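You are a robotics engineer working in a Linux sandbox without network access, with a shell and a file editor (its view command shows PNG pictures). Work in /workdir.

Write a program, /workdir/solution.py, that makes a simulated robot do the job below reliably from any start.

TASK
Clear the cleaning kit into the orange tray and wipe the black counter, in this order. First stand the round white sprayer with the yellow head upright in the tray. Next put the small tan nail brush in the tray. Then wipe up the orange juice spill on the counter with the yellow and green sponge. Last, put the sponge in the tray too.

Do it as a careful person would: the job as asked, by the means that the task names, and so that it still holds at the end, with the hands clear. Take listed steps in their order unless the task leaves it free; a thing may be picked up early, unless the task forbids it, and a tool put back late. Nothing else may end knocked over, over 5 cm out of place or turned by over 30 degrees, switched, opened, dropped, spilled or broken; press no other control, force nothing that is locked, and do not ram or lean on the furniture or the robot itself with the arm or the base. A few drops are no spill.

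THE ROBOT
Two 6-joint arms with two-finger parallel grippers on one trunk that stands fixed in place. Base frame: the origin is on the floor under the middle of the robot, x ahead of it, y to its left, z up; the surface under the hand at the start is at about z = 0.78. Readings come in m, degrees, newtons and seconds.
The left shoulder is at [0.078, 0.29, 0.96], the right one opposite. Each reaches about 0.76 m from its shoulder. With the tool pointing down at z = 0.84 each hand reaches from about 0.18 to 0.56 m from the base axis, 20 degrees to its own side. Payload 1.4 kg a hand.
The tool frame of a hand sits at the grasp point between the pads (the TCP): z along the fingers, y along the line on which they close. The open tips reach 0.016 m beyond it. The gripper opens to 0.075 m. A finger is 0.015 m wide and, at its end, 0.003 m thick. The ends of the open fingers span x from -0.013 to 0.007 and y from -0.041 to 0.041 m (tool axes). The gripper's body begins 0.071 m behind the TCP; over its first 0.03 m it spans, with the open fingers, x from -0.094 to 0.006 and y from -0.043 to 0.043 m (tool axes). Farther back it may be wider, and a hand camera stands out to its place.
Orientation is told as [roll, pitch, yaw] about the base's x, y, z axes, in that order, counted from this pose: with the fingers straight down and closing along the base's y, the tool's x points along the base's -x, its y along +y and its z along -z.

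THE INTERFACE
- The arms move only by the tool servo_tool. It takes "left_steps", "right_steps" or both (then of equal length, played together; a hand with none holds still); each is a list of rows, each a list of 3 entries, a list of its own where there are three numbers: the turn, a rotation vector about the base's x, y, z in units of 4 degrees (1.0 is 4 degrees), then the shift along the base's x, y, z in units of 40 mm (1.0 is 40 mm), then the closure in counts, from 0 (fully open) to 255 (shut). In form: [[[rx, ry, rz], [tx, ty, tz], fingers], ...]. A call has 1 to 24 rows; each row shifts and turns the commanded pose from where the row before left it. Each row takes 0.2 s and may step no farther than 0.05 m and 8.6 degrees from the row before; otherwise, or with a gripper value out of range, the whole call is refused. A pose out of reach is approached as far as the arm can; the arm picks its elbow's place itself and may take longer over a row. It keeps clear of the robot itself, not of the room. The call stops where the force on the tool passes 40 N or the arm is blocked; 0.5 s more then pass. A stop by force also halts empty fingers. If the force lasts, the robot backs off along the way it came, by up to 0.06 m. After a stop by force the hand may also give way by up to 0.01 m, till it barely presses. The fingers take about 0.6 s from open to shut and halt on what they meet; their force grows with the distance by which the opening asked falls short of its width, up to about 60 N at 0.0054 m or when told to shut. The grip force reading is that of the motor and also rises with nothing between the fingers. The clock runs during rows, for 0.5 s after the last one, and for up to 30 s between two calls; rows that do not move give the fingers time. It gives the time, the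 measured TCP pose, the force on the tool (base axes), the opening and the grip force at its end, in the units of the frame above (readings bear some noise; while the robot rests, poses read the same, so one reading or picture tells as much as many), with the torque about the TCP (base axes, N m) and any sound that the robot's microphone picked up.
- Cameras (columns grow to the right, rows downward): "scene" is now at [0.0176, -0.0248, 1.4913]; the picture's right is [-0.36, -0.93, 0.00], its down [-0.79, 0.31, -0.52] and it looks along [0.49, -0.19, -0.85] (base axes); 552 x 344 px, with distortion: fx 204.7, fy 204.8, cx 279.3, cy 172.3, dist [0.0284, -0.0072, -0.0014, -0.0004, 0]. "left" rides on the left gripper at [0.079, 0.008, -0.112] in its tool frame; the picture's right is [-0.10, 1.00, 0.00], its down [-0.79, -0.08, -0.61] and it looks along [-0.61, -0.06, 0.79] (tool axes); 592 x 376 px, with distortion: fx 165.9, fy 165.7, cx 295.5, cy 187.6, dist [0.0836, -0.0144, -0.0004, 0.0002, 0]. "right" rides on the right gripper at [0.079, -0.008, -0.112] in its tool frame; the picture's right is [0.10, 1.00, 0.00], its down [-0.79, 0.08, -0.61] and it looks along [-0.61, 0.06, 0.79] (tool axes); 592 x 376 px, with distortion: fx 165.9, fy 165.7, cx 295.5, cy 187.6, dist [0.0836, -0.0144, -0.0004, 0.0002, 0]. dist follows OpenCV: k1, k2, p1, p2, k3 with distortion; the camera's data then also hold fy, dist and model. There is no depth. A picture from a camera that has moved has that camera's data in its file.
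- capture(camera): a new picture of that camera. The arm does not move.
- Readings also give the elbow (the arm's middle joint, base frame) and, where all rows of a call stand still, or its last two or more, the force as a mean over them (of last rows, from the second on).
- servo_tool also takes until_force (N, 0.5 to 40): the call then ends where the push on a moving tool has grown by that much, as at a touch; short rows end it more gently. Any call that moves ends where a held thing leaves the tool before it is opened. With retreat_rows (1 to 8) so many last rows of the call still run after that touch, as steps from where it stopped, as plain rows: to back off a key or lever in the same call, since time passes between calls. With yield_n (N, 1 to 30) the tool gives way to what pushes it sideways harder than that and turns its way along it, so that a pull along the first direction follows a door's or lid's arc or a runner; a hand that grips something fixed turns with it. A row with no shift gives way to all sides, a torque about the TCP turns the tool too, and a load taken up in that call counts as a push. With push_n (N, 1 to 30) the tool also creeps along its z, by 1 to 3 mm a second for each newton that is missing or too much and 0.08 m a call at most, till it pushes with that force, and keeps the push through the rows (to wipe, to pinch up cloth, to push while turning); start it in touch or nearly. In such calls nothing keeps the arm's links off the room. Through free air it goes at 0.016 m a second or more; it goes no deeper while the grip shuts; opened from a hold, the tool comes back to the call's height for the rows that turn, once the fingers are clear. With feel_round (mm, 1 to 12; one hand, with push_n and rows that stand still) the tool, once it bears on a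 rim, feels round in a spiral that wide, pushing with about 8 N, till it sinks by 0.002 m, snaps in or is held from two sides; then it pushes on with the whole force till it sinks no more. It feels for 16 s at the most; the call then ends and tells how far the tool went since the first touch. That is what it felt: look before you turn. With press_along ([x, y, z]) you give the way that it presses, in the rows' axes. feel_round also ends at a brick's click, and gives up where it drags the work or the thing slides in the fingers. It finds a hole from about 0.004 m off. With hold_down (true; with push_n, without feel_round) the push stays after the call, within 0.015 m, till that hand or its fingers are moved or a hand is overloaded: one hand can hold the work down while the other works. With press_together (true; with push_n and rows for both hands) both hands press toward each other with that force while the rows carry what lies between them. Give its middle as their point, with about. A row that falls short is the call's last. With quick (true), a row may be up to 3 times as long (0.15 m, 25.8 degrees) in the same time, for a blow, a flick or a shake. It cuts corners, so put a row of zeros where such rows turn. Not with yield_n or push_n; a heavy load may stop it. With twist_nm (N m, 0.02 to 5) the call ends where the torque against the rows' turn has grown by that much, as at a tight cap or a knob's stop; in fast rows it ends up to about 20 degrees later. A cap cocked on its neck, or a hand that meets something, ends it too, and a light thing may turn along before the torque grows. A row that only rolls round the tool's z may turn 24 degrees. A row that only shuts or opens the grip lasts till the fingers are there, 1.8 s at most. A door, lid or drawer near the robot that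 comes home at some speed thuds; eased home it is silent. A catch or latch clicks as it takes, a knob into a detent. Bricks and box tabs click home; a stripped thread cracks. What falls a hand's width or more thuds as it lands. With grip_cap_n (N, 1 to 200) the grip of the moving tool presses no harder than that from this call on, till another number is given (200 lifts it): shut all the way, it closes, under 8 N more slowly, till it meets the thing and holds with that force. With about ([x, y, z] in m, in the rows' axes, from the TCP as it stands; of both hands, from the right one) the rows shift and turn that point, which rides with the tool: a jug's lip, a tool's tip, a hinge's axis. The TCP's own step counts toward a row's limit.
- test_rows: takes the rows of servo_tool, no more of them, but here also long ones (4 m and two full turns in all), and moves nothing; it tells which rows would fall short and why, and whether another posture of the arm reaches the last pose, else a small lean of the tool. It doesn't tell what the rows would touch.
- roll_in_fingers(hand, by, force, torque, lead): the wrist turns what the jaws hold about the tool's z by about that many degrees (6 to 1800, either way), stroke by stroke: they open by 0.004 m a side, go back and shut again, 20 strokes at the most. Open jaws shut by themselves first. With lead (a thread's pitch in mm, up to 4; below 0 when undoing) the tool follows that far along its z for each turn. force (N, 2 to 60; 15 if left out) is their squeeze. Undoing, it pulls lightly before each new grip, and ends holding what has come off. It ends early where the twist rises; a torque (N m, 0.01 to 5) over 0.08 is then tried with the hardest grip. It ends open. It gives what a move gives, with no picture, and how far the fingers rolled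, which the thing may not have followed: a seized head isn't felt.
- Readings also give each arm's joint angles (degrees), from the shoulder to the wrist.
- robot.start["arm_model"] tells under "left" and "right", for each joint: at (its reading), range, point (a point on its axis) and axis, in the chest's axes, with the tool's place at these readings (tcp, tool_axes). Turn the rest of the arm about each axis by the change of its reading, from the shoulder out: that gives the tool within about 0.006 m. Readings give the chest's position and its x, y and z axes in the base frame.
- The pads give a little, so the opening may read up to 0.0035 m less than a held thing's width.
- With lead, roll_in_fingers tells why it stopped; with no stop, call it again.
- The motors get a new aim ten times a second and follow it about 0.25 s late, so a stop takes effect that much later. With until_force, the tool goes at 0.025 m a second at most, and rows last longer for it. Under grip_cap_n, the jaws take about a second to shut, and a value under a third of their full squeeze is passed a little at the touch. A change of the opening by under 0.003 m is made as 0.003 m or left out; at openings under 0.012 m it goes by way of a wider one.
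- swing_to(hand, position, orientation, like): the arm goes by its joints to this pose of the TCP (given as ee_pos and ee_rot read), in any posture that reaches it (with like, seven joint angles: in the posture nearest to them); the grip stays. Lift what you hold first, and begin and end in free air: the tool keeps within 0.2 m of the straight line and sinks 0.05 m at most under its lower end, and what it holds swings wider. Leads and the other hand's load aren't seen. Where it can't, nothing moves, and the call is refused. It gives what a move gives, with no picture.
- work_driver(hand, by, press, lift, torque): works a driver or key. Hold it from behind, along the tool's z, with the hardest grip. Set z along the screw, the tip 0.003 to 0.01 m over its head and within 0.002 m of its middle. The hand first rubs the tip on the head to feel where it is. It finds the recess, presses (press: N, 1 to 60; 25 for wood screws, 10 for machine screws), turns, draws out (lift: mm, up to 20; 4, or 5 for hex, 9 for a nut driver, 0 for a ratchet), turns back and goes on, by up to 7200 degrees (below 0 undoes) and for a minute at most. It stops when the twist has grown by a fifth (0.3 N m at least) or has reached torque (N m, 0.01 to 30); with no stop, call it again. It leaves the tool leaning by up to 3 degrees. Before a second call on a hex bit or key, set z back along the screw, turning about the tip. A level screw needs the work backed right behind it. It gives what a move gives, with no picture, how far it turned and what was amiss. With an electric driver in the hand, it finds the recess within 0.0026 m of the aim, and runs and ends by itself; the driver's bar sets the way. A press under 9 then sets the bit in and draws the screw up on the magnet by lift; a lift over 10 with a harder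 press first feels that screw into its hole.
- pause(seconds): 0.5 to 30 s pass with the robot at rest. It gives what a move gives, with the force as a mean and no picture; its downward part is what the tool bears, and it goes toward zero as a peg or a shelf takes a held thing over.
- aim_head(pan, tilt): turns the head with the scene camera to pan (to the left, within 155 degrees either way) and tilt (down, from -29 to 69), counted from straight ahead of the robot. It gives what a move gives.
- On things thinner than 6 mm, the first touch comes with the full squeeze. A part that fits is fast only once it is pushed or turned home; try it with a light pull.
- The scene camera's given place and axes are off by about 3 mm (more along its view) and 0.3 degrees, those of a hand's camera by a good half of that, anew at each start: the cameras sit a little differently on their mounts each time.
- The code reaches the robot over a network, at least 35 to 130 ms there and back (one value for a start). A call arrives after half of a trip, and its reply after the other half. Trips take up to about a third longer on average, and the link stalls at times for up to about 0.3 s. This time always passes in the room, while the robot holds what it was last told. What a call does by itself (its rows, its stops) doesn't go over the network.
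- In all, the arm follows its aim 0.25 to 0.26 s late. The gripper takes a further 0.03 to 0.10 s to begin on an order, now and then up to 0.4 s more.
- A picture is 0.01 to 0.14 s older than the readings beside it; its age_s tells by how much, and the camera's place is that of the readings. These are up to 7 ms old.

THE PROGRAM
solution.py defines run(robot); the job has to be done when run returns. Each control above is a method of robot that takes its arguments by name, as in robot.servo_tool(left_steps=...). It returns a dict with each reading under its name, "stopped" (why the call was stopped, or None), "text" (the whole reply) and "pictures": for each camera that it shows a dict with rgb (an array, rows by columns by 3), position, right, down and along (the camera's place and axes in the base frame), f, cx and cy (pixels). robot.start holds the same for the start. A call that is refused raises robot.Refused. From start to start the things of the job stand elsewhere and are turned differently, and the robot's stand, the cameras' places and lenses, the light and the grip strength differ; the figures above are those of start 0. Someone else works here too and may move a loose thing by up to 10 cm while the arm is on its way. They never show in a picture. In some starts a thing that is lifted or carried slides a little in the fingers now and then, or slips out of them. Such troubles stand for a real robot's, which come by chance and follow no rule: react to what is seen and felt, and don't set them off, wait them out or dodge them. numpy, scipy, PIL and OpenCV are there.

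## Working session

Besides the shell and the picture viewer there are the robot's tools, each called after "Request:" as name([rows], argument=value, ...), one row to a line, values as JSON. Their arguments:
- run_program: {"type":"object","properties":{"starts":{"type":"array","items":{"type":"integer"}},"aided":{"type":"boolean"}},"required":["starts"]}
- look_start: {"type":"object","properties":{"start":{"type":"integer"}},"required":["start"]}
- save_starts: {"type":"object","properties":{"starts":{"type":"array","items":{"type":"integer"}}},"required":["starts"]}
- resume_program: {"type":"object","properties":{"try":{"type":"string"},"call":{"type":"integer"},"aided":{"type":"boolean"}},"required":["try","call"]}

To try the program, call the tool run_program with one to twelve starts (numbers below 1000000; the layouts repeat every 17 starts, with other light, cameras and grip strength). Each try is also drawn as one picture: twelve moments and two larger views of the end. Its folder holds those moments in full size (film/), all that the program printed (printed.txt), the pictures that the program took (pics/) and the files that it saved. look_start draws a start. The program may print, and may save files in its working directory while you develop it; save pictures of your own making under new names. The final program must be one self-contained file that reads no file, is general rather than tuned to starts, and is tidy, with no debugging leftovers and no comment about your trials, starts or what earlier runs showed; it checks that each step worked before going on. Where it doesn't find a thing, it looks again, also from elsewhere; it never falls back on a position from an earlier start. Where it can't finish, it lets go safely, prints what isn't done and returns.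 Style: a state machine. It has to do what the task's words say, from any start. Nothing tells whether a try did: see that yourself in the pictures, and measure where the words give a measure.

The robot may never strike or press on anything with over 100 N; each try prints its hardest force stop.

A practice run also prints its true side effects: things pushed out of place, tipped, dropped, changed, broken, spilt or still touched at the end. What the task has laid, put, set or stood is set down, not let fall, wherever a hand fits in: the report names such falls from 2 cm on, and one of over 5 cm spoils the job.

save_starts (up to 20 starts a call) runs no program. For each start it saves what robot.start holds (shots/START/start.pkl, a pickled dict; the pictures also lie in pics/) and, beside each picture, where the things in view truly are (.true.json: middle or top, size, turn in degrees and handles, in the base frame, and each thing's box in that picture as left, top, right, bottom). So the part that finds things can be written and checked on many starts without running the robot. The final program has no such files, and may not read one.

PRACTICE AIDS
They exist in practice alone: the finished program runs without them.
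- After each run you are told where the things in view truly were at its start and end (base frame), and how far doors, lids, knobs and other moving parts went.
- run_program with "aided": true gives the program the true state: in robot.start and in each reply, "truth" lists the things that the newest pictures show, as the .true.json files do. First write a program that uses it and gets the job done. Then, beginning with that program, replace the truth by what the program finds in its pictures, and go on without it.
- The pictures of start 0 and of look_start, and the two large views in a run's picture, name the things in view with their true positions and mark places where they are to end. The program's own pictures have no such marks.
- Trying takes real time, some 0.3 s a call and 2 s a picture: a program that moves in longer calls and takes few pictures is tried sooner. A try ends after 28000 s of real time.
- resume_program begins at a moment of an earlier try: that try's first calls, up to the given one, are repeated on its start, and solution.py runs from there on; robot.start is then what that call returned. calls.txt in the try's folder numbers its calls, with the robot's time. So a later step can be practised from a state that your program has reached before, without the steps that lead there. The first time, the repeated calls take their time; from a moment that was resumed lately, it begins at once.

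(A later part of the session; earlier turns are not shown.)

```bash
cd /workdir; wc -l src/*; cat src/10_geometry.py src/20_shapes.py
```

```text
  162 src/10_geometry.py
  130 src/20_shapes.py
  374 src/30_vision.py
  196 src/40_arm.py
  234 src/50_plans.py
  320 src/60_job.py
 1416 total
"""Clear the cleaning kit into the orange tray and wipe the juice off the counter.

A state machine (class Job) does the four steps in order and looks at the result of each.
Things are found by fitting their outlines in the pictures. The tray also serves as the target
against which the arms' joint readings are calibrated. Lengths are in metres, angles in degrees,
and a pose is a 4 x 4 matrix in the base frame; most functions also take stacks of poses.
"""
import itertools
import re

import cv2
import numpy as np
from scipy.ndimage import distance_transform_edt, gaussian_filter1d, map_coordinates
from scipy.spatial.transform import Rotation

COUNTER = 0.78
X, Y, Z = np.eye(3)


class Setback(Exception):
    """A step did not go as planned and has to be tried again."""


# ---------------------------------------------------------------- geometry

def unit(v):
    return v / (np.linalg.norm(v, axis=-1, keepdims=True) + 1e-12)


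def wrap(angle, period=360.0):
    return (angle + period / 2) % period - period / 2


def shift(offset):
    offset = np.asarray(offset, float)
    pose = np.tile(np.eye(4), offset.shape[:-1] + (1, 1))
    pose[..., :3, 3] = offset
    return pose


def turn(rotvec):
    rotvec = np.asarray(rotvec, float)
    pose = np.tile(np.eye(4), rotvec.shape[:-1] + (1, 1))
    matrices = Rotation.from_rotvec(rotvec.reshape(-1, 3), degrees=True).as_matrix()
    pose[..., :3, :3] = matrices.reshape(rotvec.shape[:-1] + (3, 3))
    return pose


def about(axis, angle):
    return turn(np.multiply.outer(angle, axis))


def upright(x, y, z, yaw):
    return shift(np.stack(np.broadcast_arrays(x, y, z), -1)) @ about(Z, yaw)


def tool_turn(heading, lean=0.0, roll=0.0):
    """Fingers down, their tips swung toward the heading by lean, the camera behind them."""
    return about(Z, heading) @ about(X, roll) @ about(Y, 180.0 - np.asarray(lean))


def place_of(pose):
    return pose[..., :3, 3]


def yaw_of(pose):
    return np.degrees(np.arctan2(pose[..., 1, 0], pose[..., 0, 0]))


def tilt_of(pose):
    return np.degrees(np.arccos(np.clip(pose[..., 2, 2], -1, 1)))


def inverse(pose):
    return np.linalg.inv(pose)


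def apply(pose, points):
    return points @ np.swapaxes(pose[..., :3, :3], -1, -2) + pose[..., None, :3, 3]


def difference(start, end):
    """The rotation vector and the shift that lead from one pose to another."""
    rotation = Rotation.from_matrix(end[:3, :3] @ start[:3, :3].T)
    return rotation.as_rotvec(degrees=True), place_of(end) - place_of(start)


def displaced(pose, rotvec, offset):
    """The pose turned about its own origin and shifted, both in the base's axes."""
    return shift(place_of(pose) + offset) @ turn(rotvec) @ shift(-place_of(pose)) @ pose


def between(start, end, step, step_angle=5.0):
    """Evenly spaced poses on the straight way after start, up to end."""
    rotvec, offset = difference(start, end)
    count = int(max(1, np.ceil(np.linalg.norm(offset) / step),
                    np.ceil(np.linalg.norm(rotvec) / step_angle)))
    share = np.arange(1, count + 1)[:, None] / count
    return displaced(start, share * rotvec, share * offset)


def standing(pose, height=COUNTER):
    return upright(pose[0, 3], pose[1, 3], height, yaw_of(pose))


def aligned(pose, like):
    """A block looks the same turned by half a turn: take the turn that is nearer to a known pose."""
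    return pose if pose[:3, 0] @ like[:3, 0] >= 0 else pose @ about(Z, 180.0)


def differ(first, second, length, angle):
    rotvec, offset = difference(first, second)
    return np.linalg.norm(offset) > length or np.linalg.norm(rotvec) > angle


def grid(*ranges):
    """All combinations of the ranges, as one array for each."""
    return np.array(list(itertools.product(*ranges)), float).T


def corners(xs, ys, zs):
    return grid(xs, ys, zs).T


def slab(length, width, radius, *heights):
    """The outline of a rounded rectangle at each of the heights."""
    angle = np.radians(np.add.outer([0, 90, 180, 270], np.linspace(0, 90, 5)))
    x = np.array([[1], [-1], [-1], [1]]) * (length / 2 - radius) + radius * np.cos(angle)
    y = np.array([[1], [1], [-1], [-1]]) * (width / 2 - radius) + radius * np.sin(angle)
    return np.vstack([np.c_[x.ravel(), y.ravel(), np.full(x.size, z)] for z in heights])


def lathe(*profile):
    """Rings round the z axis, each given as (radius, height)."""
    angle = np.linspace(0, 2 * np.pi, 20, endpoint=False)
    return np.vstack([np.c_[r * np.cos(angle), r * np.sin(angle), np.full(20, z)]
                      for r, z in profile])


def box_distance(points, low, high):
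    """Signed distance of points from an axis-parallel box."""
    out = np.maximum(np.subtract(low, points), np.subtract(points, high))
    return np.linalg.norm(np.maximum(out, 0), axis=-1) + np.minimum(out.max(-1), 0)


def robust_fit(residuals, spread, scales, start=None):
    """Parameters, expected within spread of zero, that bring most residuals (pixels) to zero."""
    spread = np.asarray(spread, float)
    x = np.zeros(len(spread)) if start is None else start / spread
    steps = np.eye(len(x)) * 1e-3
    for scale in scales:
        for _ in range(6):
            r = residuals(x * spread)
            slope = np.stack([(residuals((x + s) * spread) - r) * 1e3 for s in steps], 1)
            weighted = slope.T * (0.5 / (1 + (r / scale) ** 2) ** 2)
            change = np.linalg.solve(weighted @ slope + np.eye(len(x)), -weighted @ r - x)
            x = x + change
            if np.abs(change).max() < 0.003:
                break
    return x * spread, residuals(x * spread)


# ---------------------------------------------------------------- shapes
# A thing's frame lies in the middle of its underside, x along its length (or its nozzle).
# "parts" gives, for each colour, the convex solids that make up its outline.

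class Tray:
    name = "tray"
    floor, rim = 0.004, 0.058
    half_floor = np.array([0.112, 0.080])
    parts = {"orange": [
        np.vstack([slab(0.276, 0.213, 0.021, 0.0485, 0.0535), slab(0.265, 0.202, 0.016, rim)]),
        np.vstack([slab(0.222, 0.163, 0.011, 0.0005), slab(0.260, 0.194, 0.011, 0.052)])]}

    @classmethod
    def distance(cls, points):
        """Signed distance from the walls and the rim."""
        height = points[..., 2]
        out = box_distance(points[..., :2], -cls.half_floor, cls.half_floor)
        flare = 0.014 * np.clip(height / 0.05, 0, 1)
        wall = np.maximum(np.maximum(flare - out, out - flare - 0.005), height - cls.rim)
        lip = box_distance(np.stack([out, height], -1), [0.014, 0.048], [0.027, cls.rim])
        return np.minimum(wall, lip)


def in_tray(pose, tray):
    return bool(np.all(np.abs(place_of(inverse(tray) @ pose)[:2]) < Tray.half_floor))


class Block:
    """A flat, box-like thing that is taken across its width."""
    approach, headroom = shift([0, 0, -0.07]), 0.0

    @classmethod
    def distance(cls, points):
        return box_distance(points, cls.size * [-0.5, -0.5, 0], cls.size * [0.5, 0.5, 1])

    @classmethod
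    def skin(cls):
        return corners(np.linspace(-0.5, 0.5, 7), (-0.5, 0, 0.5), (0, 1)) * cls.size


class Brush(Block):
    name = "nail brush"
    size = np.array([0.095, 0.036, 0.034])
    width, grip_opening, give = 0.036, 0.0, 0.0
    approach_opening, release_opening, fingertips_at = 0.062, 0.048, 0.008
    parts = {"tan": [np.vstack([slab(0.0946, 0.0356, 0.012, 0.018, 0.0295),
                                slab(0.0866, 0.0276, 0.008, 0.034)])]}


class Sponge(Block):
    name = "sponge"
    size = np.array([0.094, 0.064, 0.032])
    width, grip_opening, give = 0.041, 0.041, 0.006
    approach_opening, release_opening, fingertips_at = 0.075, 0.075, 0.009
    parts = {"sponge": [slab(0.0905, 0.062, 0.003, 0.002, 0.0295)]}


class BrushTop(Brush):
    """In the tray the sides take on its orange, and only the top keeps its own colour."""
    parts = {"tan": [np.vstack([slab(0.0946, 0.0356, 0.012, 0.027), slab(0.0866, 0.0276, 0.008, 0.034)])]}


class SpongeTop(Sponge):
    parts = {"green": [slab(0.0905, 0.062, 0.003, 0.026, 0.031)]}


class Sprayer:
    name = "sprayer"
    width, grip_opening, give = 0.016, 0.0, 0.0
    approach_opening, release_opening = 0.06, 0.05
    approach, headroom = shift([0.04, 0, -0.045]), 0.035
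    profile = ((0.036, 0), (0.040, 0.015), (0.044, 0.05), (0.0435, 0.065), (0.040, 0.08),
               (0.032, 0.097), (0.021, 0.109), (0.013, 0.114))
    head = np.array([[x, y, z] for y in (-0.0075, 0.0075) for x, z in (
        (-0.023, 0.163), (-0.022, 0.175), (-0.003, 0.189), (0.047, 0.188), (0.047, 0.174),
        (0.005, 0.164))])
    parts = {"yellow": [head, lathe((0.0098, 0.143), (0.0098, 0.166))],
             "white": [lathe(*profile), lathe((0.013, 0.11), (0.013, 0.125))]}

    @classmethod
    def distance(cls, points):
        off_axis = np.linalg.norm(points[..., :2], axis=-1)
        along = points[..., 2] - np.clip(points[..., 2], 0.02, 0.07)
        return np.min([np.hypot(off_axis, along) - 0.045,
                       box_distance(points, [-0.016, -0.016, 0.11], [0.016, 0.016, 0.145]),
                       box_distance(points, [-0.024, -0.01, 0.143], [0.058, 0.01, 0.19]),
                       box_distance(points, [0.025, -0.006, 0.112], [0.066, 0.006, 0.17])], 0)

    @classmethod
    def skin(cls):
        return np.vstack([lathe(*cls.profile[:6]), cls.head, [[0.066, 0, 0.114], [0.058, 0, 0.18]]])


class Gripper:
    """The hand's shape in its tool frame."""
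    widest = 0.075
    # Cross-sections of a finger: z, x of its back and front edges, thickness.
    finger = np.array([[0.016, -0.008, 0.007, 0.003], [-0.005, -0.022, 0.008, 0.007],
                       [-0.045, -0.051, 0.011, 0.018], [-0.066, -0.060, 0.010, 0.024]])

    @classmethod
    def solids(cls, opening):
        """The convex solids that hide part of the hand camera's picture."""
        half = opening / 2
        solids = [corners((-0.094, 0.006), (-0.048, 0.048), (-0.085, -0.06)),
                  corners((-0.075, -0.014), (-0.03, 0.03), (-0.18, -0.07)),
                  corners((-0.094, 0.01), (-half - 0.024, half + 0.024), (-0.07, -0.06))]
        for side in (-1, 1):
            solids.append(np.vstack([corners((back, front), (side * half, side * (half + t)), (z,))
                                     for z, back, front, t in cls.finger]))
        return solids

    @classmethod
    def fingers(cls, opening):
        depth = np.linspace(-0.016, 0.056, 10)
        back, front, thick = (np.interp(depth, -cls.finger[:, 0], cls.finger[:, k]) for k in (1, 2, 3))
        return np.vstack([corners((b, (b + f) / 2, f), side * (opening / 2 + np.array([0, t])), (-d,))
                          for d, b, f, t in zip(depth, back, front, thick) for side in (-1, 1)])

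    @classmethod
    def body(cls, opening):
        half = max(0.048, opening / 2 + 0.024)
        return np.vstack([
            corners(np.linspace(-0.094, 0.01, 6), np.linspace(-half, half, 7), (-0.058,)),
            corners((-0.094, -0.044, 0.006), (-0.045, 0, 0.045), (-0.08, -0.10)),
            corners((-0.074, -0.014), (-0.025, 0.025), (-0.125, -0.15)),
            corners((0.02, 0.045), (-0.012, 0.012), (-0.116,)),
            corners((0.071, 0.086, 0.101), (-0.021, 0.021), (-0.136, -0.107))])
```

```bash
cd /workdir; cat src/50_plans.py; cat dev/t27.py; ps aux | grep python | head
```

```text
# ---------------------------------------------------------------- plans
# "things" maps each shape that stands on the counter or in the tray to its pose.

OVER_RIM = 0.08   # a lift that takes a thing clear over the tray's rim


def clearance(points, things):
    """For each set of points, its least distance from the things."""
    gaps = [shape.distance(apply(inverse(pose), points)).min(-1) for shape, pose in things.items()]
    return np.min([np.ones(points.shape[:-2]), *gaps], 0)


def without(things, *shapes):
    return {shape: pose for shape, pose in things.items() if shape not in shapes}


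def raised(pose, height):
    return shift(Z * height) @ pose


def joints_above(arm, tool, height, toward):
    """The tool raised to a height and, as far as its reach demands, turned like another pose."""
    rotvec = np.outer(np.linspace(0, 1, 6), difference(tool, toward)[0])
    poses = displaced(tool, rotvec, Z * max(0.0, height - tool[2, 3]))
    return arm.nearest(poses[np.argmax(np.minimum(arm.margin(poses), 2.0))], 1.0)


def plan_route(arm, goal, things, lowest=0.0):
    """The lowest way to a tool pose that keeps the hand and its load well clear of everything."""
    start, best, best_room = arm.pose, None, -np.inf
    for height in [lowest] + [h for h in np.arange(0.86, 1.13, 0.02) if h > lowest]:
        stations = [arm.joints_for(start), joints_above(arm, start, height, goal),
                    joints_above(arm, goal, height, start), arm.nearest(goal, 1.0)]
        joints = []
        for first, last in zip(stations, stations[1:]):
            length = np.linalg.norm(place_of(arm.pose_for(last) - arm.pose_for(first)))
            count = int(np.ceil(max(np.abs(last - first).max() / 6.5, length / 0.028) - 0.1))
            joints.extend(np.linspace(first, last, count + 1)[1:])
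        path = arm.pose_for(np.array(joints + [stations[-1]]))
        tools = np.concatenate([[start], path])
        points = arm.skin(tools, arm.opening)
        if arm.load:
            points = np.concatenate([points, apply(tools @ arm.held, arm.load.skin())], -2)
        gaps = np.minimum(clearance(points, things), points[..., 2].min(-1) - COUNTER)
        from_ends = [np.linalg.norm(points[..., :2] - points[k, :, :2], axis=-1).max(-1) for k in (0, -1)]
        wanted = np.minimum(gaps[0] + 0.25 * from_ends[0], gaps[-1] + 0.25 * from_ends[1]) - 0.004
        room = (gaps - np.minimum(wanted, 0.028)).min()
        if room >= 0:
            return path
        if room > best_room and gaps[1:].min() > min(0.01, gaps[0]):
            best, best_room = path, room
    if best is None:
        raise Setback(f"the {arm.side} hand finds no free way")
    return best


def grips_of(shape):
    """The tool poses that take a thing, in its frame, and how awkward each is."""
    if shape is Sprayer:
        heading, skew, lean = grid((0, 180), range(-30, 31, 5), range(15, 50, 5))
        return (shift([0.003, 0, 0.182]) @ tool_turn(heading + skew, lean),
                abs(lean - 30) + 1.5 * abs(skew) + heading / 6)
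    heading, lean, roll, back = grid((0, 180), range(-20, 55, 5), range(-15, 16, 3), (0, 0.01, 0.02))
    tools = tool_turn(0.0, lean, roll)
    lowest = apply(tools, Gripper.fingers(shape.size[1]))[..., 2].min(-1)
    height = shape.fingertips_at - lowest - 0.0003 * abs(roll)
    ahead = -back - 0.008 * np.sin(np.radians(lean))
    return (upright(0, 0, 0, heading) @ upright(ahead, 0, height, 0) @ tools,
            abs(lean - 20) + 4 * abs(roll) + 1200 * back)


def is_awkward(grip):
    """Whether a block is taken too much aslant to be wiped with or set into the tray."""
    return abs(grip[0, 2]) > np.sin(np.radians(31)) or abs(grip[1, 2]) > np.sin(np.radians(7))


def plan_grips(arm, shape, things):
    """The grips with which the arm can take a thing where it lies, best first."""
    grips, cost = grips_of(shape)
    tools = things[shape] @ grips
    margin = np.min([arm.margin(pose) for pose in (
        tools, tools @ shape.approach, raised(tools, 0.02))], 0)
    grips, tools, cost = grips[margin > 2], tools[margin > 2], (cost + np.maximum(10 - margin, 0))[margin > 2]
    points = arm.skin(tools, shape.approach_opening)
    room = np.minimum(clearance(points, without(things, shape)),
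                      apply(tools, Gripper.body(0))[..., 2].min(-1) - COUNTER - 0.01)
    cost = cost + 3000 * np.maximum(0.012 - room, 0)
    return [grips[k] for k in np.argsort(cost) if room[k] > 0.003]


def plan_spots(arm, shape, held, things):
    """Poses in the tray for a thing held like that, and how much room each leaves round it."""
    x, y, yaw = grid(np.arange(-0.09, 0.091, 0.005), np.arange(-0.06, 0.061, 0.005), range(0, 360, 15))
    spots = things[Tray] @ upright(x, y, Tray.floor, yaw)
    others = without(things, shape)
    room = clearance(apply(spots, shape.skin()), others)
    spots, room = spots[room > -shape.give], room[room > -shape.give]
    tools = spots @ inverse(held)
    reached = np.minimum(arm.margin(tools), arm.margin(raised(tools, OVER_RIM))) > 3
    spots, room, tools = spots[reached], room[reached], tools[reached]
    hand = np.min([clearance(arm.skin(raised(tools, height), shape.width), others)
                   for height in (0, OVER_RIM / 2)], 0)
    # The fingers open slowly and may brush against what stands beside them.
    opened = clearance(apply(tools, Gripper.fingers(shape.release_opening)), others) + 0.005
    hand = np.minimum(hand, opened)
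    return spots[hand > 0.001], np.minimum(room, hand)[hand > 0.001]


def plan_spot(arm, shape, held, things):
    """Where in the tray to set a held thing down; None if there is no room for it."""
    spots, room = plan_spots(arm, shape, held, things)
    if len(spots) == 0:
        return None
    score = -0.00002 * np.abs(arm.joints_for(spots @ inverse(held))[:, 5])
    if shape is Sprayer:
        from_left_arm = np.linalg.norm(place_of(spots)[:, :2] - [0.06, 0.3], axis=1)
        score = 5 * score + np.minimum(room, 0.010) + 0.2 * from_left_arm
    elif shape is Brush and Sponge in things and not in_tray(things[Sponge], things[Tray]):
        left = room_for_sponge(arm, spots, things)
        score += np.minimum(room + 0.003, left) + 0.1 * (room + left)
    else:
        score += room
    return spots[np.argmax(score)]


def room_for_sponge(arm, brush_spots, things):
    """For each spot of the brush, the most room that the sponge would still find."""
    grip = shift([0, 0, 0.025]) @ tool_turn(0.0, 20.0)
    spots, room = plan_spots(arm, Sponge, inverse(grip), without(things, Brush))
    points = np.vstack([Sponge.skin()[1::2], apply(grip, Gripper.fingers(Sponge.size[1])[:36:3])])
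    best, to_brush = np.full(len(brush_spots), -0.02), inverse(brush_spots)
    for k in np.argsort(-room)[:400:2]:
        gaps = Brush.distance(apply(to_brush @ spots[k], points)).min(-1)
        best = np.maximum(best, np.minimum(gaps, room[k]))
    return best


def plan_tray_views(arm, things):
    """Tool poses from which the hand's camera sees the whole tray from different sides."""
    middle, views = place_of(things[Tray]), []
    for aside in (45, 0, -45):
        heading = arm.bearing(middle) + aside * arm.sign
        height, lean = grid((0.99, 1.02, 1.05), (10, 15, 20, 25, 30, 35, 40))
        back = np.multiply.outer((height - 0.84) * np.tan(np.radians(lean)) + 0.01, X)
        tools = upright(*middle[:2], height, heading) @ shift(-back) @ tool_turn(0.0, lean)
        usable = (arm.margin(tools) > 6) & (clearance(arm.skin(tools, Gripper.widest), things) > 0.04)
        views.extend(tools[usable][:1])
    return views




def plan_counter_spot(arm, near, things, clutter, spill):
    """The nearest free place on the counter to set the load down and take it again with a good grip."""
    shape = arm.load
    x, y, yaw = grid(np.arange(-0.16, 0.161, 0.02), np.arange(-0.16, 0.161, 0.02), range(0, 360, 15))
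    spots = upright(near[0, 3] + x, near[1, 3] + y, COUNTER, yaw_of(near) + yaw)
    grips, cost = grips_of(shape)
    easy = grips[np.argmin(cost)]
    reached = np.min([arm.margin(spots @ tool) for grip in (inverse(arm.held), easy)
                      for tool in (grip, grip @ shape.approach)], 0) > 4
    reached &= place_of(spots)[:, 0] > min(near[0, 3], things[Tray][0, 3]) - 0.001
    spots, cost = spots[reached], (np.hypot(x, y) + 0.0003 * abs(wrap(yaw)))[reached]
    points = np.concatenate([apply(spots, shape.skin())] + [
        arm.skin(spots @ grip, shape.approach_opening) for grip in (inverse(arm.held), easy)], -2)
    room = clearance(points, without(things, shape))
    spots, cost, points, room = (array[room > 0.008] for array in (spots, cost, points, room))
    if len(spots) == 0:
        raise Setback(f"there is no place to set the {shape.name} down")
    if spill is not None:
        room = np.minimum(room, clutter.distance(points).min(-1))
        room = np.minimum(room, shape.distance(apply(inverse(spots), spill.outset[::5])).min(-1))
    return spots[np.argmin(cost + 10 * np.maximum(0.02 - room, 0))]


def plan_strokes(arm, juice, things, clutter):
    """Strokes of the held sponge, across its length, that cover the juice; each as its two ends."""
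    half_lane, overrun = 0.034, 0.035
    yaw, aside = grid(range(0, 360, 15), np.arange(-0.06, 0.061, 0.01))
    lanes = upright(*juice.mean(0), yaw) @ upright(aside, 0, 0, 0)
    stations = np.arange(-0.12, 0.121, 0.01)
    poses = lanes[:, None] @ upright(0, stations, 0, 0)
    tools = poses @ inverse(arm.held)
    free = np.minimum(arm.margin(tools), arm.margin(raised(tools, 0.03))) > 4
    points = np.concatenate([apply(poses[free], Sponge.skin()), arm.skin(tools[free], arm.opening)[:, ::3]], -2)
    crowded = np.zeros(free.shape, bool)
    crowded[free] = clutter.distance(points).min(-1) < 0.008
    free[free] = clearance(points, without(things, Sponge)) > 0.008
    local = apply(inverse(lanes), juice)
    left, strokes, last_yaw = np.ones(len(juice), bool), [], yaw_of(arm.pose @ arm.held)
    while left.any() and len(strokes) < 4:
        options = []
        for k, usable in itertools.product(range(len(lanes)), (free & ~crowded, free)):
            across, along = np.abs(local[k, :, 0]), local[k, :, 1]
            inside = left & (across < half_lane)
            if not inside.any():
                continue
            wanted = (stations > along[inside].min() - overrun) & (stations < along[inside].max() + overrun)
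            run = max(np.split(np.arange(len(stations)), np.flatnonzero(np.diff(usable[k] & wanted)) + 1),
                      key=lambda part: (usable[k] & wanted)[part].sum())
            if len(run) < 5 or not (usable[k] & wanted)[run].all():
                continue
            wiped = inside & (along > stations[run[0]]) & (along < stations[run[-1]])
            score = (wiped.sum() / left.sum() + 0.3 * len(run) / wanted.sum() - 0.15 * crowded[k, run].sum()
                     - 0.001 * abs(wrap(yaw[k] - last_yaw)) - 2 * across[inside].mean())
            options.append((score, k, run, wiped))
        if not options:
            break
        _, k, run, wiped = max(options, key=lambda option: option[0])
        if not wiped.any():
            break
        strokes.append(poses[k, run[[0, -1]]])
        left, last_yaw = left & ~wiped, yaw[k]
    return strokes


def plan_lookout(arm, eye, spill, things, clutter):
    """A tool pose, low over the counter, at which the arm does not hide the spill from the head."""
    middle, now = spill.outset.mean(0), arm.pose @ arm.held
    x, y, yaw = grid(np.arange(-0.04, 0.21, 0.02), np.arange(-0.2, 0.21, 0.02), range(-60, 61, 30))
    poses = upright(middle[0] + x, middle[1] + y, COUNTER + 0.05, yaw_of(now) + yaw)
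    poses = poses[arm.margin(poses @ inverse(arm.held)) > 4]
    tools = poses @ inverse(arm.held)
    points = np.concatenate([apply(poses, Sponge.skin()), arm.skin(tools, arm.opening)[:, ::3]], -2)
    room = np.minimum(clearance(points, without(things, Sponge)), clutter.distance(points).min(-1) + 0.005)
    gaps = []
    for solid, radius in ((points, 0.0), (arm.spine(tools), 0.05)):
        scale = (eye[2] - COUNTER) / (eye[2] - solid[..., 2:])
        shadow = eye + (solid - eye) * scale
        gaps.append((np.linalg.norm(shadow - middle, axis=-1) - radius * scale[..., 0]).min(-1))
    in_sight = np.min(gaps, 0) - np.linalg.norm(spill.outset - middle, axis=-1).max()
    score = (np.minimum(in_sight, 0.03) + 10 * np.minimum(room - 0.02, 0)
             - 0.05 * np.linalg.norm(place_of(poses - now), axis=-1))
    return tools[np.argmax(score)]
import sys; sys.path.insert(0,'/workdir/dev')
from lg import *
from t19 import things_of
rng=np.random.default_rng(0)
for s in range(17):
    class R: start=pickle.load(open(f'/workdir/shots/{s}/start.pkl','rb'))
    L,Rr=Arm(R,'left'),Arm(R,'right'); T=things_of(s); t=time.process_time()
    L.joint_error=np.array([0,0,0,rng.uniform(-6,4),rng.uniform(-2,2),0]); 
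    rel=lambda p:'(%3.0f %3.0f %4.0f)'%(*1000*place_of(p-T[Tray])[:2],yaw_of(p))
    g=plan_grips(Rr,Sprayer,T)[0]; g=about(Z,-wrap(yaw_of(g),180))@g; T[Sprayer]=plan_spot(Rr,Sprayer,inverse(g),T); out=[rel(T[Sprayer])]
    for lb,ls in((20,20),(10,15),(30,30)):
        U=dict(T)
        for sh,lean in((Brush,lb),(Sponge,ls)):
            grip=shift([0,0,.025])@tool_turn(0.,lean); p=plan_spot(L,sh,inverse(grip),U)
            if p is None: out.append('NONE'); break
            sp,room=plan_spots(L,sh,inverse(grip),U); k=np.argmin(np.abs(sp-p).sum((1,2))); U[sh]=p
            out.append((rel(p) if lb==20 else '')+'r%2.0f'%(1000*room[k])+('/s%2.0f'%(1000*clearance(L.skin(p@grip,sh.release_opening),{Sprayer:U[Sprayer]}))))
        out.append('|')
    print('%2d'%s,*out,'%.0fs'%(time.process_time()-t))
agent     3518  0.0  0.0   4320  2684 ?        S    15:15   0:00 grep python
```

```bash
cd /workdir; cat src/30_vision.py
```

```text
# ---------------------------------------------------------------- vision

class View:
    """A picture and its camera. For a hand camera, hand is the tool's pose in the camera's frame."""

    # Hue range, saturation range and least chroma (of 255).
    COLOURS = {"orange": (3, 17, 0.30, 1.0, 18), "tan": (18, 38, 0.28, 0.85, 14),
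               "green": (90, 165, 0.12, 1.0, 6), "yellow": (39, 66, 0.38, 1.0, 10)}

    def __init__(self, picture, hand=None, opening=None):
        axes = np.array([picture["right"], picture["down"], picture["along"]], float).T
        self.pose = shift(picture["position"])
        self.pose[:3, :3] = Rotation.from_matrix(axes).as_matrix()
        self.focal = picture["f"]
        self.matrix = np.array([[picture["f"], 0, picture["cx"]],
                                [0, picture.get("fy", picture["f"]), picture["cy"]], [0, 0, 1.0]])
        self.lens = np.array(picture.get("dist", np.zeros(5)), float)
        self.image = white_balanced(cv2.GaussianBlur(np.asarray(picture["rgb"], np.float32), (0, 0), 0.7))
        self.hue, self.saturation, value = cv2.split(cv2.cvtColor(self.image / 255, cv2.COLOR_RGB2HSV))
        self.value = value * 255
        hidden = np.ones(self.value.shape, bool)
        hidden[1:-1, 1:-1] = False
        if hand is not None:
            hidden |= self.silhouette(self.pose @ hand, Gripper.solids(opening))
        self.hidden = grown(hidden, 4)

    def project(self, points):
        """Pixels of base-frame points."""
        local = apply(inverse(self.pose), points)
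        x, y = np.moveaxis(local[..., :2] / np.maximum(local[..., 2:], 1e-3), -1, 0)
        k1, k2, p1, p2, k3 = self.lens
        r = np.minimum(x * x + y * y, 4.5)
        gain = 1 + r * (k1 + r * (k2 + r * k3))
        flat = np.stack([x * gain + 2 * p1 * x * y + p2 * (r + 2 * x * x),
                         y * gain + 2 * p2 * x * y + p1 * (r + 2 * y * y)], -1)
        return np.clip(flat * np.diag(self.matrix)[:2] + self.matrix[:2, 2], -3000, 3000)

    def rays(self, pixels):
        """Directions of pixels in the camera's own axes."""
        if len(pixels) == 0:
            return np.zeros((0, 3))
        flat = cv2.undistortPointsIter(np.asarray(pixels, float).reshape(-1, 1, 2), self.matrix,
                                       self.lens, None, None, (3, 30, 1e-6))[:, 0]
        return unit(np.c_[flat, np.ones(len(flat))])

    def on_level(self, pixels, height):
        """Where the pixels' rays come down to that height."""
        rays = self.rays(pixels) @ self.pose[:3, :3].T
        eye = place_of(self.pose)
        return eye + rays * ((height - eye[2]) / np.minimum(rays[:, 2], -0.02))[:, None]

    def silhouette(self, pose, solids):
        mask = np.zeros(self.value.shape, np.uint8)
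        for solid in solids:
            points = apply(pose, solid)
            points = points[apply(inverse(self.pose), points)[:, 2] > 0.005]
            if len(points) > 2:
                hull = cv2.convexHull(self.project(points).astype(np.float32))
                cv2.fillConvexPoly(mask, np.round(hull * 8).astype(np.int32), 1, shift=3)
        return mask > 0

    def mask(self, colour):
        if colour == "sponge":
            return cv2.morphologyEx((self.mask("green") | self.mask("yellow")).astype(np.uint8),
                                    cv2.MORPH_CLOSE, np.ones((3, 3))) > 0
        if colour == "white":
            return (self.saturation < 0.25) & (self.value > 62)
        hue0, hue1, least, most, chroma = self.COLOURS[colour]
        return ((self.hue >= hue0) & (self.hue <= hue1) & (self.saturation >= least)
                & (self.saturation <= most) & (self.value * self.saturation >= chroma))

    def outline(self, blob):
        """Rays along the part of a blob's edge that is in plain view, to a fraction of a pixel."""
        contours = cv2.findContours(blob.astype(np.uint8), cv2.RETR_EXTERNAL, cv2.CHAIN_APPROX_NONE)[0]
        edge = gaussian_filter1d(max(contours, key=len)[:, 0].astype(float), 1.5, axis=0, mode="wrap")
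        along = unit(np.roll(edge, -1, 0) - np.roll(edge, 1, 0))
        outward = np.c_[-along[:, 1], along[:, 0]]
        samples = edge[:, None] + outward[:, None] * np.arange(-3, 3.6, 0.5)[:, None]
        colour = np.stack([map_coordinates(self.image[..., k], samples[..., ::-1].transpose(2, 0, 1),
                                           order=1, mode="nearest") for k in range(3)], -1)
        contrast = colour[:, :1] - colour[:, -1:]
        strength = (contrast ** 2).sum(-1)
        inside = np.clip(((colour - colour[:, -1:]) * contrast).sum(-1) / (strength + 1e-6), 0, 1)
        column, row = np.round(edge).astype(int).T
        keep = ~self.hidden[row, column] & (strength[:, 0] > 100)
        pixels = (edge + outward * (inside.sum(1, keepdims=True) / 2 - 3.25))[keep]
        return self.rays(pixels[::1 + len(pixels) // 250])

    def gaps(self, pose, solids, rays):
        """By how many pixels each ray passes outside the solids, when they are at that pose."""
        to_camera = inverse(self.pose) @ pose
        gaps = []
        for solid in solids:
            seen = unit(apply(to_camera, solid))
            axis = unit(seen.sum(0))
            across = unit(np.cross(axis, Y))
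            flat = seen @ np.c_[across, np.cross(axis, across)] / np.maximum(seen @ axis, 0.05)[:, None]
            hull = seen[cv2.convexHull(flat.astype(np.float32), returnPoints=False)[:, 0]]
            gaps.append((rays @ unit(np.cross(np.roll(hull, -1, 0), hull)).T).max(1))
        return np.min(gaps, 0) * self.focal


def white_balanced(image):
    """The image with its colour cast taken out, so that what is nearly grey in it comes out grey."""
    pixels = image[::4, ::4].reshape(-1, 3)
    pixels = pixels[(pixels.min(1) > 35) & (pixels.max(1) < 240)]
    tints, cast = pixels / pixels.mean(1, keepdims=True), np.ones(3, np.float32)
    for play in (0.2, 0.1, 0.06):
        grey = tints[np.abs(tints - cast).max(1) < play]
        if len(grey) > 100:
            cast = np.median(grey, 0)
    return image / cast


def grown(mask, radius):
    disc = cv2.getStructuringElement(cv2.MORPH_ELLIPSE, (2 * radius + 1, 2 * radius + 1))
    return cv2.dilate(mask.astype(np.uint8), disc) > 0


def blobs(mask, least=15):
    """The mask's connected patches, largest first."""
    mask = cv2.morphologyEx(mask.astype(np.uint8), cv2.MORPH_OPEN, np.ones((3, 3)))
    _, labels, stats, _ = cv2.connectedComponentsWithStats(mask)
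    order = 1 + np.argsort(-stats[1:, cv2.CC_STAT_AREA])
    return [labels == k for k in order if stats[k, cv2.CC_STAT_AREA] >= least]


def pixels_of(mask):
    return np.argwhere(mask)[:, ::-1]


def footprint(view, blob, height):
    """Middle, length, width and yaw of the smallest rectangle round a blob at that height."""
    points = view.on_level(pixels_of(blob & grown(~blob, 1)), height)[:, :2]
    middle, sides, yaw = cv2.minAreaRect(points.astype(np.float32))
    return np.array(middle), max(sides), min(sides), yaw + (90 if sides[1] > sides[0] else 0)


def refine(view, shape, pose, edges, spread, scales=(6, 2.5, 1.0), pivot=None):
    """Fit a pose to outline rays (by colour); spread holds the play along and about the axes.

    The axes are the base's, through the thing's origin, unless a pivot's pose gives others.
    Returns the pose and the share of the rays that lie on its outline.
    """
    free = np.flatnonzero(spread)
    pivot = shift(place_of(pose)) if pivot is None else pivot
    local = inverse(pivot) @ pose

    def posed(x):
        change = np.zeros(6)
        change[free] = x
        return pivot @ shift(change[:3]) @ turn(change[3:]) @ local

    def residuals(x):
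        trial = posed(x)
        return np.concatenate([view.gaps(trial, shape.parts[c], rays) for c, rays in edges.items()])

    x, gaps = robust_fit(residuals, np.asarray(spread)[free], scales)
    return posed(x), np.mean(np.abs(gaps) < 1.3)


def filled(view, shape, pose, colour):
    """How much of a thing's visible silhouette has its colour, and how much of it is visible."""
    region = view.silhouette(pose, shape.parts[colour])
    visible = region & ~view.hidden
    return view.mask(colour)[visible].sum() / max(visible.sum(), 1), visible.sum() / max(region.sum(), 1)


def find_tray(view, last=None):
    """The tray's pose; given its last pose, most of it may be hidden."""
    patches = blobs(view.mask("orange"), 100)[:3]
    rays = np.vstack([np.zeros((0, 3))] + [view.outline(blob) for blob in patches])
    if len(rays) < 40:
        return None
    middle, _, _, yaw = footprint(view, patches[0], COUNTER + Tray.rim)
    guesses = ([] if last is None else [last]) + [upright(*middle, COUNTER, yaw + extra) for extra in (0, 90)]
    best, best_share = None, 0.55 if last is None else 0.25
    for guess in guesses:
        pose, _ = refine(view, Tray, guess, {"orange": rays}, (0.05, 0.05, 0, 0, 0, 20))
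        share = outline_found(view, Tray, pose, "orange", rays)
        if share > best_share:
            best, best_share = pose, share + 0.03
    return best


def find_thing(view, shape, tray, last=None):
    """The pose of a thing of the kit. Given its last pose, it is sought near that, height included."""
    play = 0.0 if last is None else 0.008
    if shape is Sprayer:
        return find_sprayer(view, play, last)
    if last is None or in_tray(last, tray):
        pose = find_block(view, BrushTop if shape is Brush else SpongeTop, tray, 0.15, play)
        if pose is not None and in_tray(pose, tray):
            return pose
    return find_block(view, shape, *((np.eye(4), 0.88) if last is None else (last, 0.15)), play)


def find_block(view, shape, near, reach, height_play):
    """The pose of the brush or the sponge lying flat within reach of another pose."""
    (colour, _), = shape.parts.items()
    best, best_score = None, 0.62
    patches = blobs(view.mask(colour), 40)[:6]
    if colour == "tan":
        patches += [part for blob in patches[:3] for part in blobs(paler_part(view, blob), 40)[:1]]
    for blob in patches:
        middle, length, _, yaw = footprint(view, blob, COUNTER + shape.size[2] - 0.006)
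        rays = view.outline(blob)
        if not 0.04 < length < 0.26 or len(rays) < 20:
            continue
        if np.linalg.norm(middle - near[:2, 3]) > reach:
            continue
        if shape is Sponge and not is_sponge_coloured(view, blob):
            continue
        for guess in block_guesses(view, shape, blob, middle, length, yaw):
            pose, share = refine(view, shape, guess, {colour: rays}, (0.03, 0.03, height_play, 0, 0, 30))
            fill, visible = filled(view, shape, pose, colour)
            score = outline_found(view, shape, pose, colour, rays) * fill + 0.05 * share
            if visible > 0.45 and abs(pose[2, 3] - COUNTER) < 0.02 and score > best_score:
                best, best_score = pose, score
            if score > 0.92:
                break
    return best


def paler_part(view, blob):
    """Where the brush and the juice run into each other, the brush is the paler of the two."""
    core = blob & ~grown(~blob, 2)
    if not core.any():
        return core
    level, _ = cv2.threshold((255 * view.saturation[core]).astype(np.uint8), 0, 1, cv2.THRESH_OTSU)
    pale = (blob & (255 * view.saturation <= level)).astype(np.uint8)
    return cv2.morphologyEx(pale, cv2.MORPH_OPEN, np.ones((5, 5))) > 0


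def block_guesses(view, shape, blob, middle, length, yaw):
    """Poses to start a fit from: the blob's own, then its ends, as it may run into a neighbour."""
    for extra in (0, 90, 45, -45):
        yield upright(*middle, COUNTER, yaw + extra)
    if length > 1.2 * shape.size[0]:
        for end, extra in itertools.product((-1, 1), (0, 90, 45, -45)):
            spare = length - (shape.size[0] if extra == 0 else 0.055)
            yield upright(*middle, COUNTER, yaw) @ upright(end * spare / 2, 0, 0, extra)


def outline_found(view, shape, pose, colour, rays):
    """The share of a thing's expected outline along which an edge was seen."""
    region = view.silhouette(pose, shape.parts[colour])
    expected = pixels_of(region & grown(~region, 1) & ~view.hidden)
    rays = rays[np.abs(view.gaps(pose, shape.parts[colour], rays)) < 1.2 + len(expected) / 400]
    if len(expected) < 10 or len(rays) < 10:
        return 0.0
    nearest = np.arccos(np.clip(view.rays(expected) @ rays.T, -1, 1).max(1)) * view.focal
    return np.mean(nearest < 2.5)


def is_sponge_coloured(view, blob):
    """Green alone may be soap, yellow alone the sprayer; the sponge's green is the darker one."""
    green, yellow = (blob & view.mask("green")).sum(), (blob & view.mask("yellow")).sum()
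    return green > 0.03 * blob.sum() and (yellow > 0.02 * blob.sum()
                                          or np.median(view.saturation[blob]) < 0.6)


def sprayer_heads(view):
    """The patches that may be the sprayer's head: yellow, and in part purer than the sponge."""
    pure = view.saturation > 0.72
    return [blob for blob in blobs(view.mask("yellow"), 15)[:5] if pure[blob].mean() > 0.2]


def find_sprayer(view, height_play=0.0, last=None):
    """The pose of the sprayer standing upright; given its last pose, turned about like that."""
    best, best_score = None, 0.6
    tilt_play = 250 * height_play
    for blob in sprayer_heads(view):
        middle, _, _, yaw = footprint(view, blob, COUNTER + 0.176)
        edges = {"yellow": view.outline(blob)}
        if len(edges["yellow"]) < 12:
            continue
        yaws = yaw + np.array([0, 180, 90, -90]) if last is None else [yaw_of(last)]
        guesses = [upright(*middle, COUNTER, guess) @ shift([-0.008, 0, 0]) for guess in yaws]
        for guess in ([] if last is None else [last]) + guesses:
            pose, _ = refine(view, Sprayer, guess, edges, (0.03, 0.03, 0, 0, 0, 40), (4, 1.5))
            pose, score = fit_sprayer(view, pose, edges, (0.02, 0.02, height_play, tilt_play, tilt_play, 20))
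            if score > best_score:
                best, best_score = pose, score
            if score > 0.88:
                return best
    return best


def fit_sprayer(view, pose, edges, spread):
    """Refine the sprayer's pose with the outline of its body as well; returns it with a score."""
    body = blobs(view.mask("white") & grown(view.silhouette(pose, Sprayer.parts["white"]), 9), 60)
    if not body:
        return pose, 0.0
    pose, _ = refine(view, Sprayer, pose, dict(edges, white=view.outline(body[0])), spread, (3, 1.0))
    on_head = np.mean(np.abs(view.gaps(pose, Sprayer.parts["yellow"], edges["yellow"])) < 1.5)
    fills = [filled(view, Sprayer, pose, colour)[0] for colour in Sprayer.parts]
    return pose, (on_head + sum(fills)) / 3 if min(fills) > 0.45 else 0.0




def find_held(view, shape, tool, held):
    """A held thing's pose in the tool's frame, given how it was held before; None if unclear."""
    edges = {}
    for colour, solids in shape.parts.items():
        expected = view.silhouette(tool @ held, solids) & ~view.hidden
        patches = blobs(view.mask(colour) & grown(expected, 45), 100)
        if not patches:
            return None
        edges[colour] = view.outline(max(patches, key=lambda blob: (blob & expected).sum()))
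    if min(map(len, edges.values())) < 20:
        return None
    pose, _ = refine(view, shape, tool @ held, edges, (0.005, 0.001, 0.005, 1, 10, 1), (12, 4, 1.5), tool)
    found = [outline_found(view, shape, pose, colour, rays) for colour, rays in edges.items()]
    fills = [filled(view, shape, pose, colour)[0] for colour in edges]
    return inverse(tool) @ pose if np.mean(found) > 0.4 and min(fills) > 0.6 else None


def covered(view, things):
    """The pixels that show the things."""
    mask = np.zeros(view.value.shape, bool)
    for shape, pose in things.items():
        for solids in shape.parts.values():
            mask |= view.silhouette(pose, solids)
    return grown(mask, 2)


class Spill:
    """The juice: the largest flat tan patch with bare counter round it."""

    def __init__(self, view, patch):
        self.juice = self.outset = view.on_level(pixels_of(patch), COUNTER)
        self.brightness = np.median(view.value[patch])

    @classmethod
    def find(cls, view, things):
        known = covered(view, things)
        for patch in blobs(view.mask("tan") & ~known, 60):
            middle, length, width, _ = footprint(view, patch, COUNTER)
            border = grown(patch, 5) & ~grown(patch, 2) & ~known
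            bare = np.mean(view.value[border] < 0.6 * np.median(view.value[patch]))
            if bare > 0.75 and 0.04 < width and length < 0.25 and np.linalg.norm(middle) < 0.8:
                return cls(view, patch)
        return None

    def look_again(self, view, things, clutter):
        """Note the juice that is left; the film that a wipe leaves is much darker."""
        wet = view.mask("tan") & (view.value > 0.55 * self.brightness) & ~covered(view, things)
        points = view.on_level(pixels_of(wet), COUNTER)
        away = np.linalg.norm(points[:, None] - self.outset[::5], axis=-1).min(-1)
        points = points[(away < 0.05) & (clutter.distance(points) > 0.005)]
        self.juice = points if len(points) > 2 else points[:0]


class Clutter:
    """The other things on the counter: a map of the distance from all that is not dark."""

    CORNER, CELL, CELLS, HEIGHT = np.array([0.1, -0.8]), 0.005, (180, 320), 0.04

    def __init__(self, view, things, spill):
        cells = np.moveaxis(np.indices(self.CELLS), 0, -1) * self.CELL + self.CORNER
        pixels = view.project(np.insert(cells, 2, COUNTER, -1))
        juice = np.zeros(view.value.shape, bool)
        juice[tuple(np.round(view.project(spill.outset)).astype(int).T[::-1])] = True
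        bright = (view.value > 0.6 * spill.brightness) & ~covered(view, things) & ~grown(juice, 3)
        busy = np.any([np.zeros_like(bright), *blobs(bright, 30)], 0)
        taken = map_coordinates(busy, np.moveaxis(pixels[..., ::-1], -1, 0), order=0, cval=1)
        self.gaps = (distance_transform_edt(~taken) - distance_transform_edt(taken)) * self.CELL

    def distance(self, points):
        cells = np.moveaxis((points[..., :2] - self.CORNER) / self.CELL, -1, 0)
        beside = map_coordinates(self.gaps, cells, order=1, mode="nearest")
        return np.maximum(beside, points[..., 2] - COUNTER - self.HEIGHT)
```

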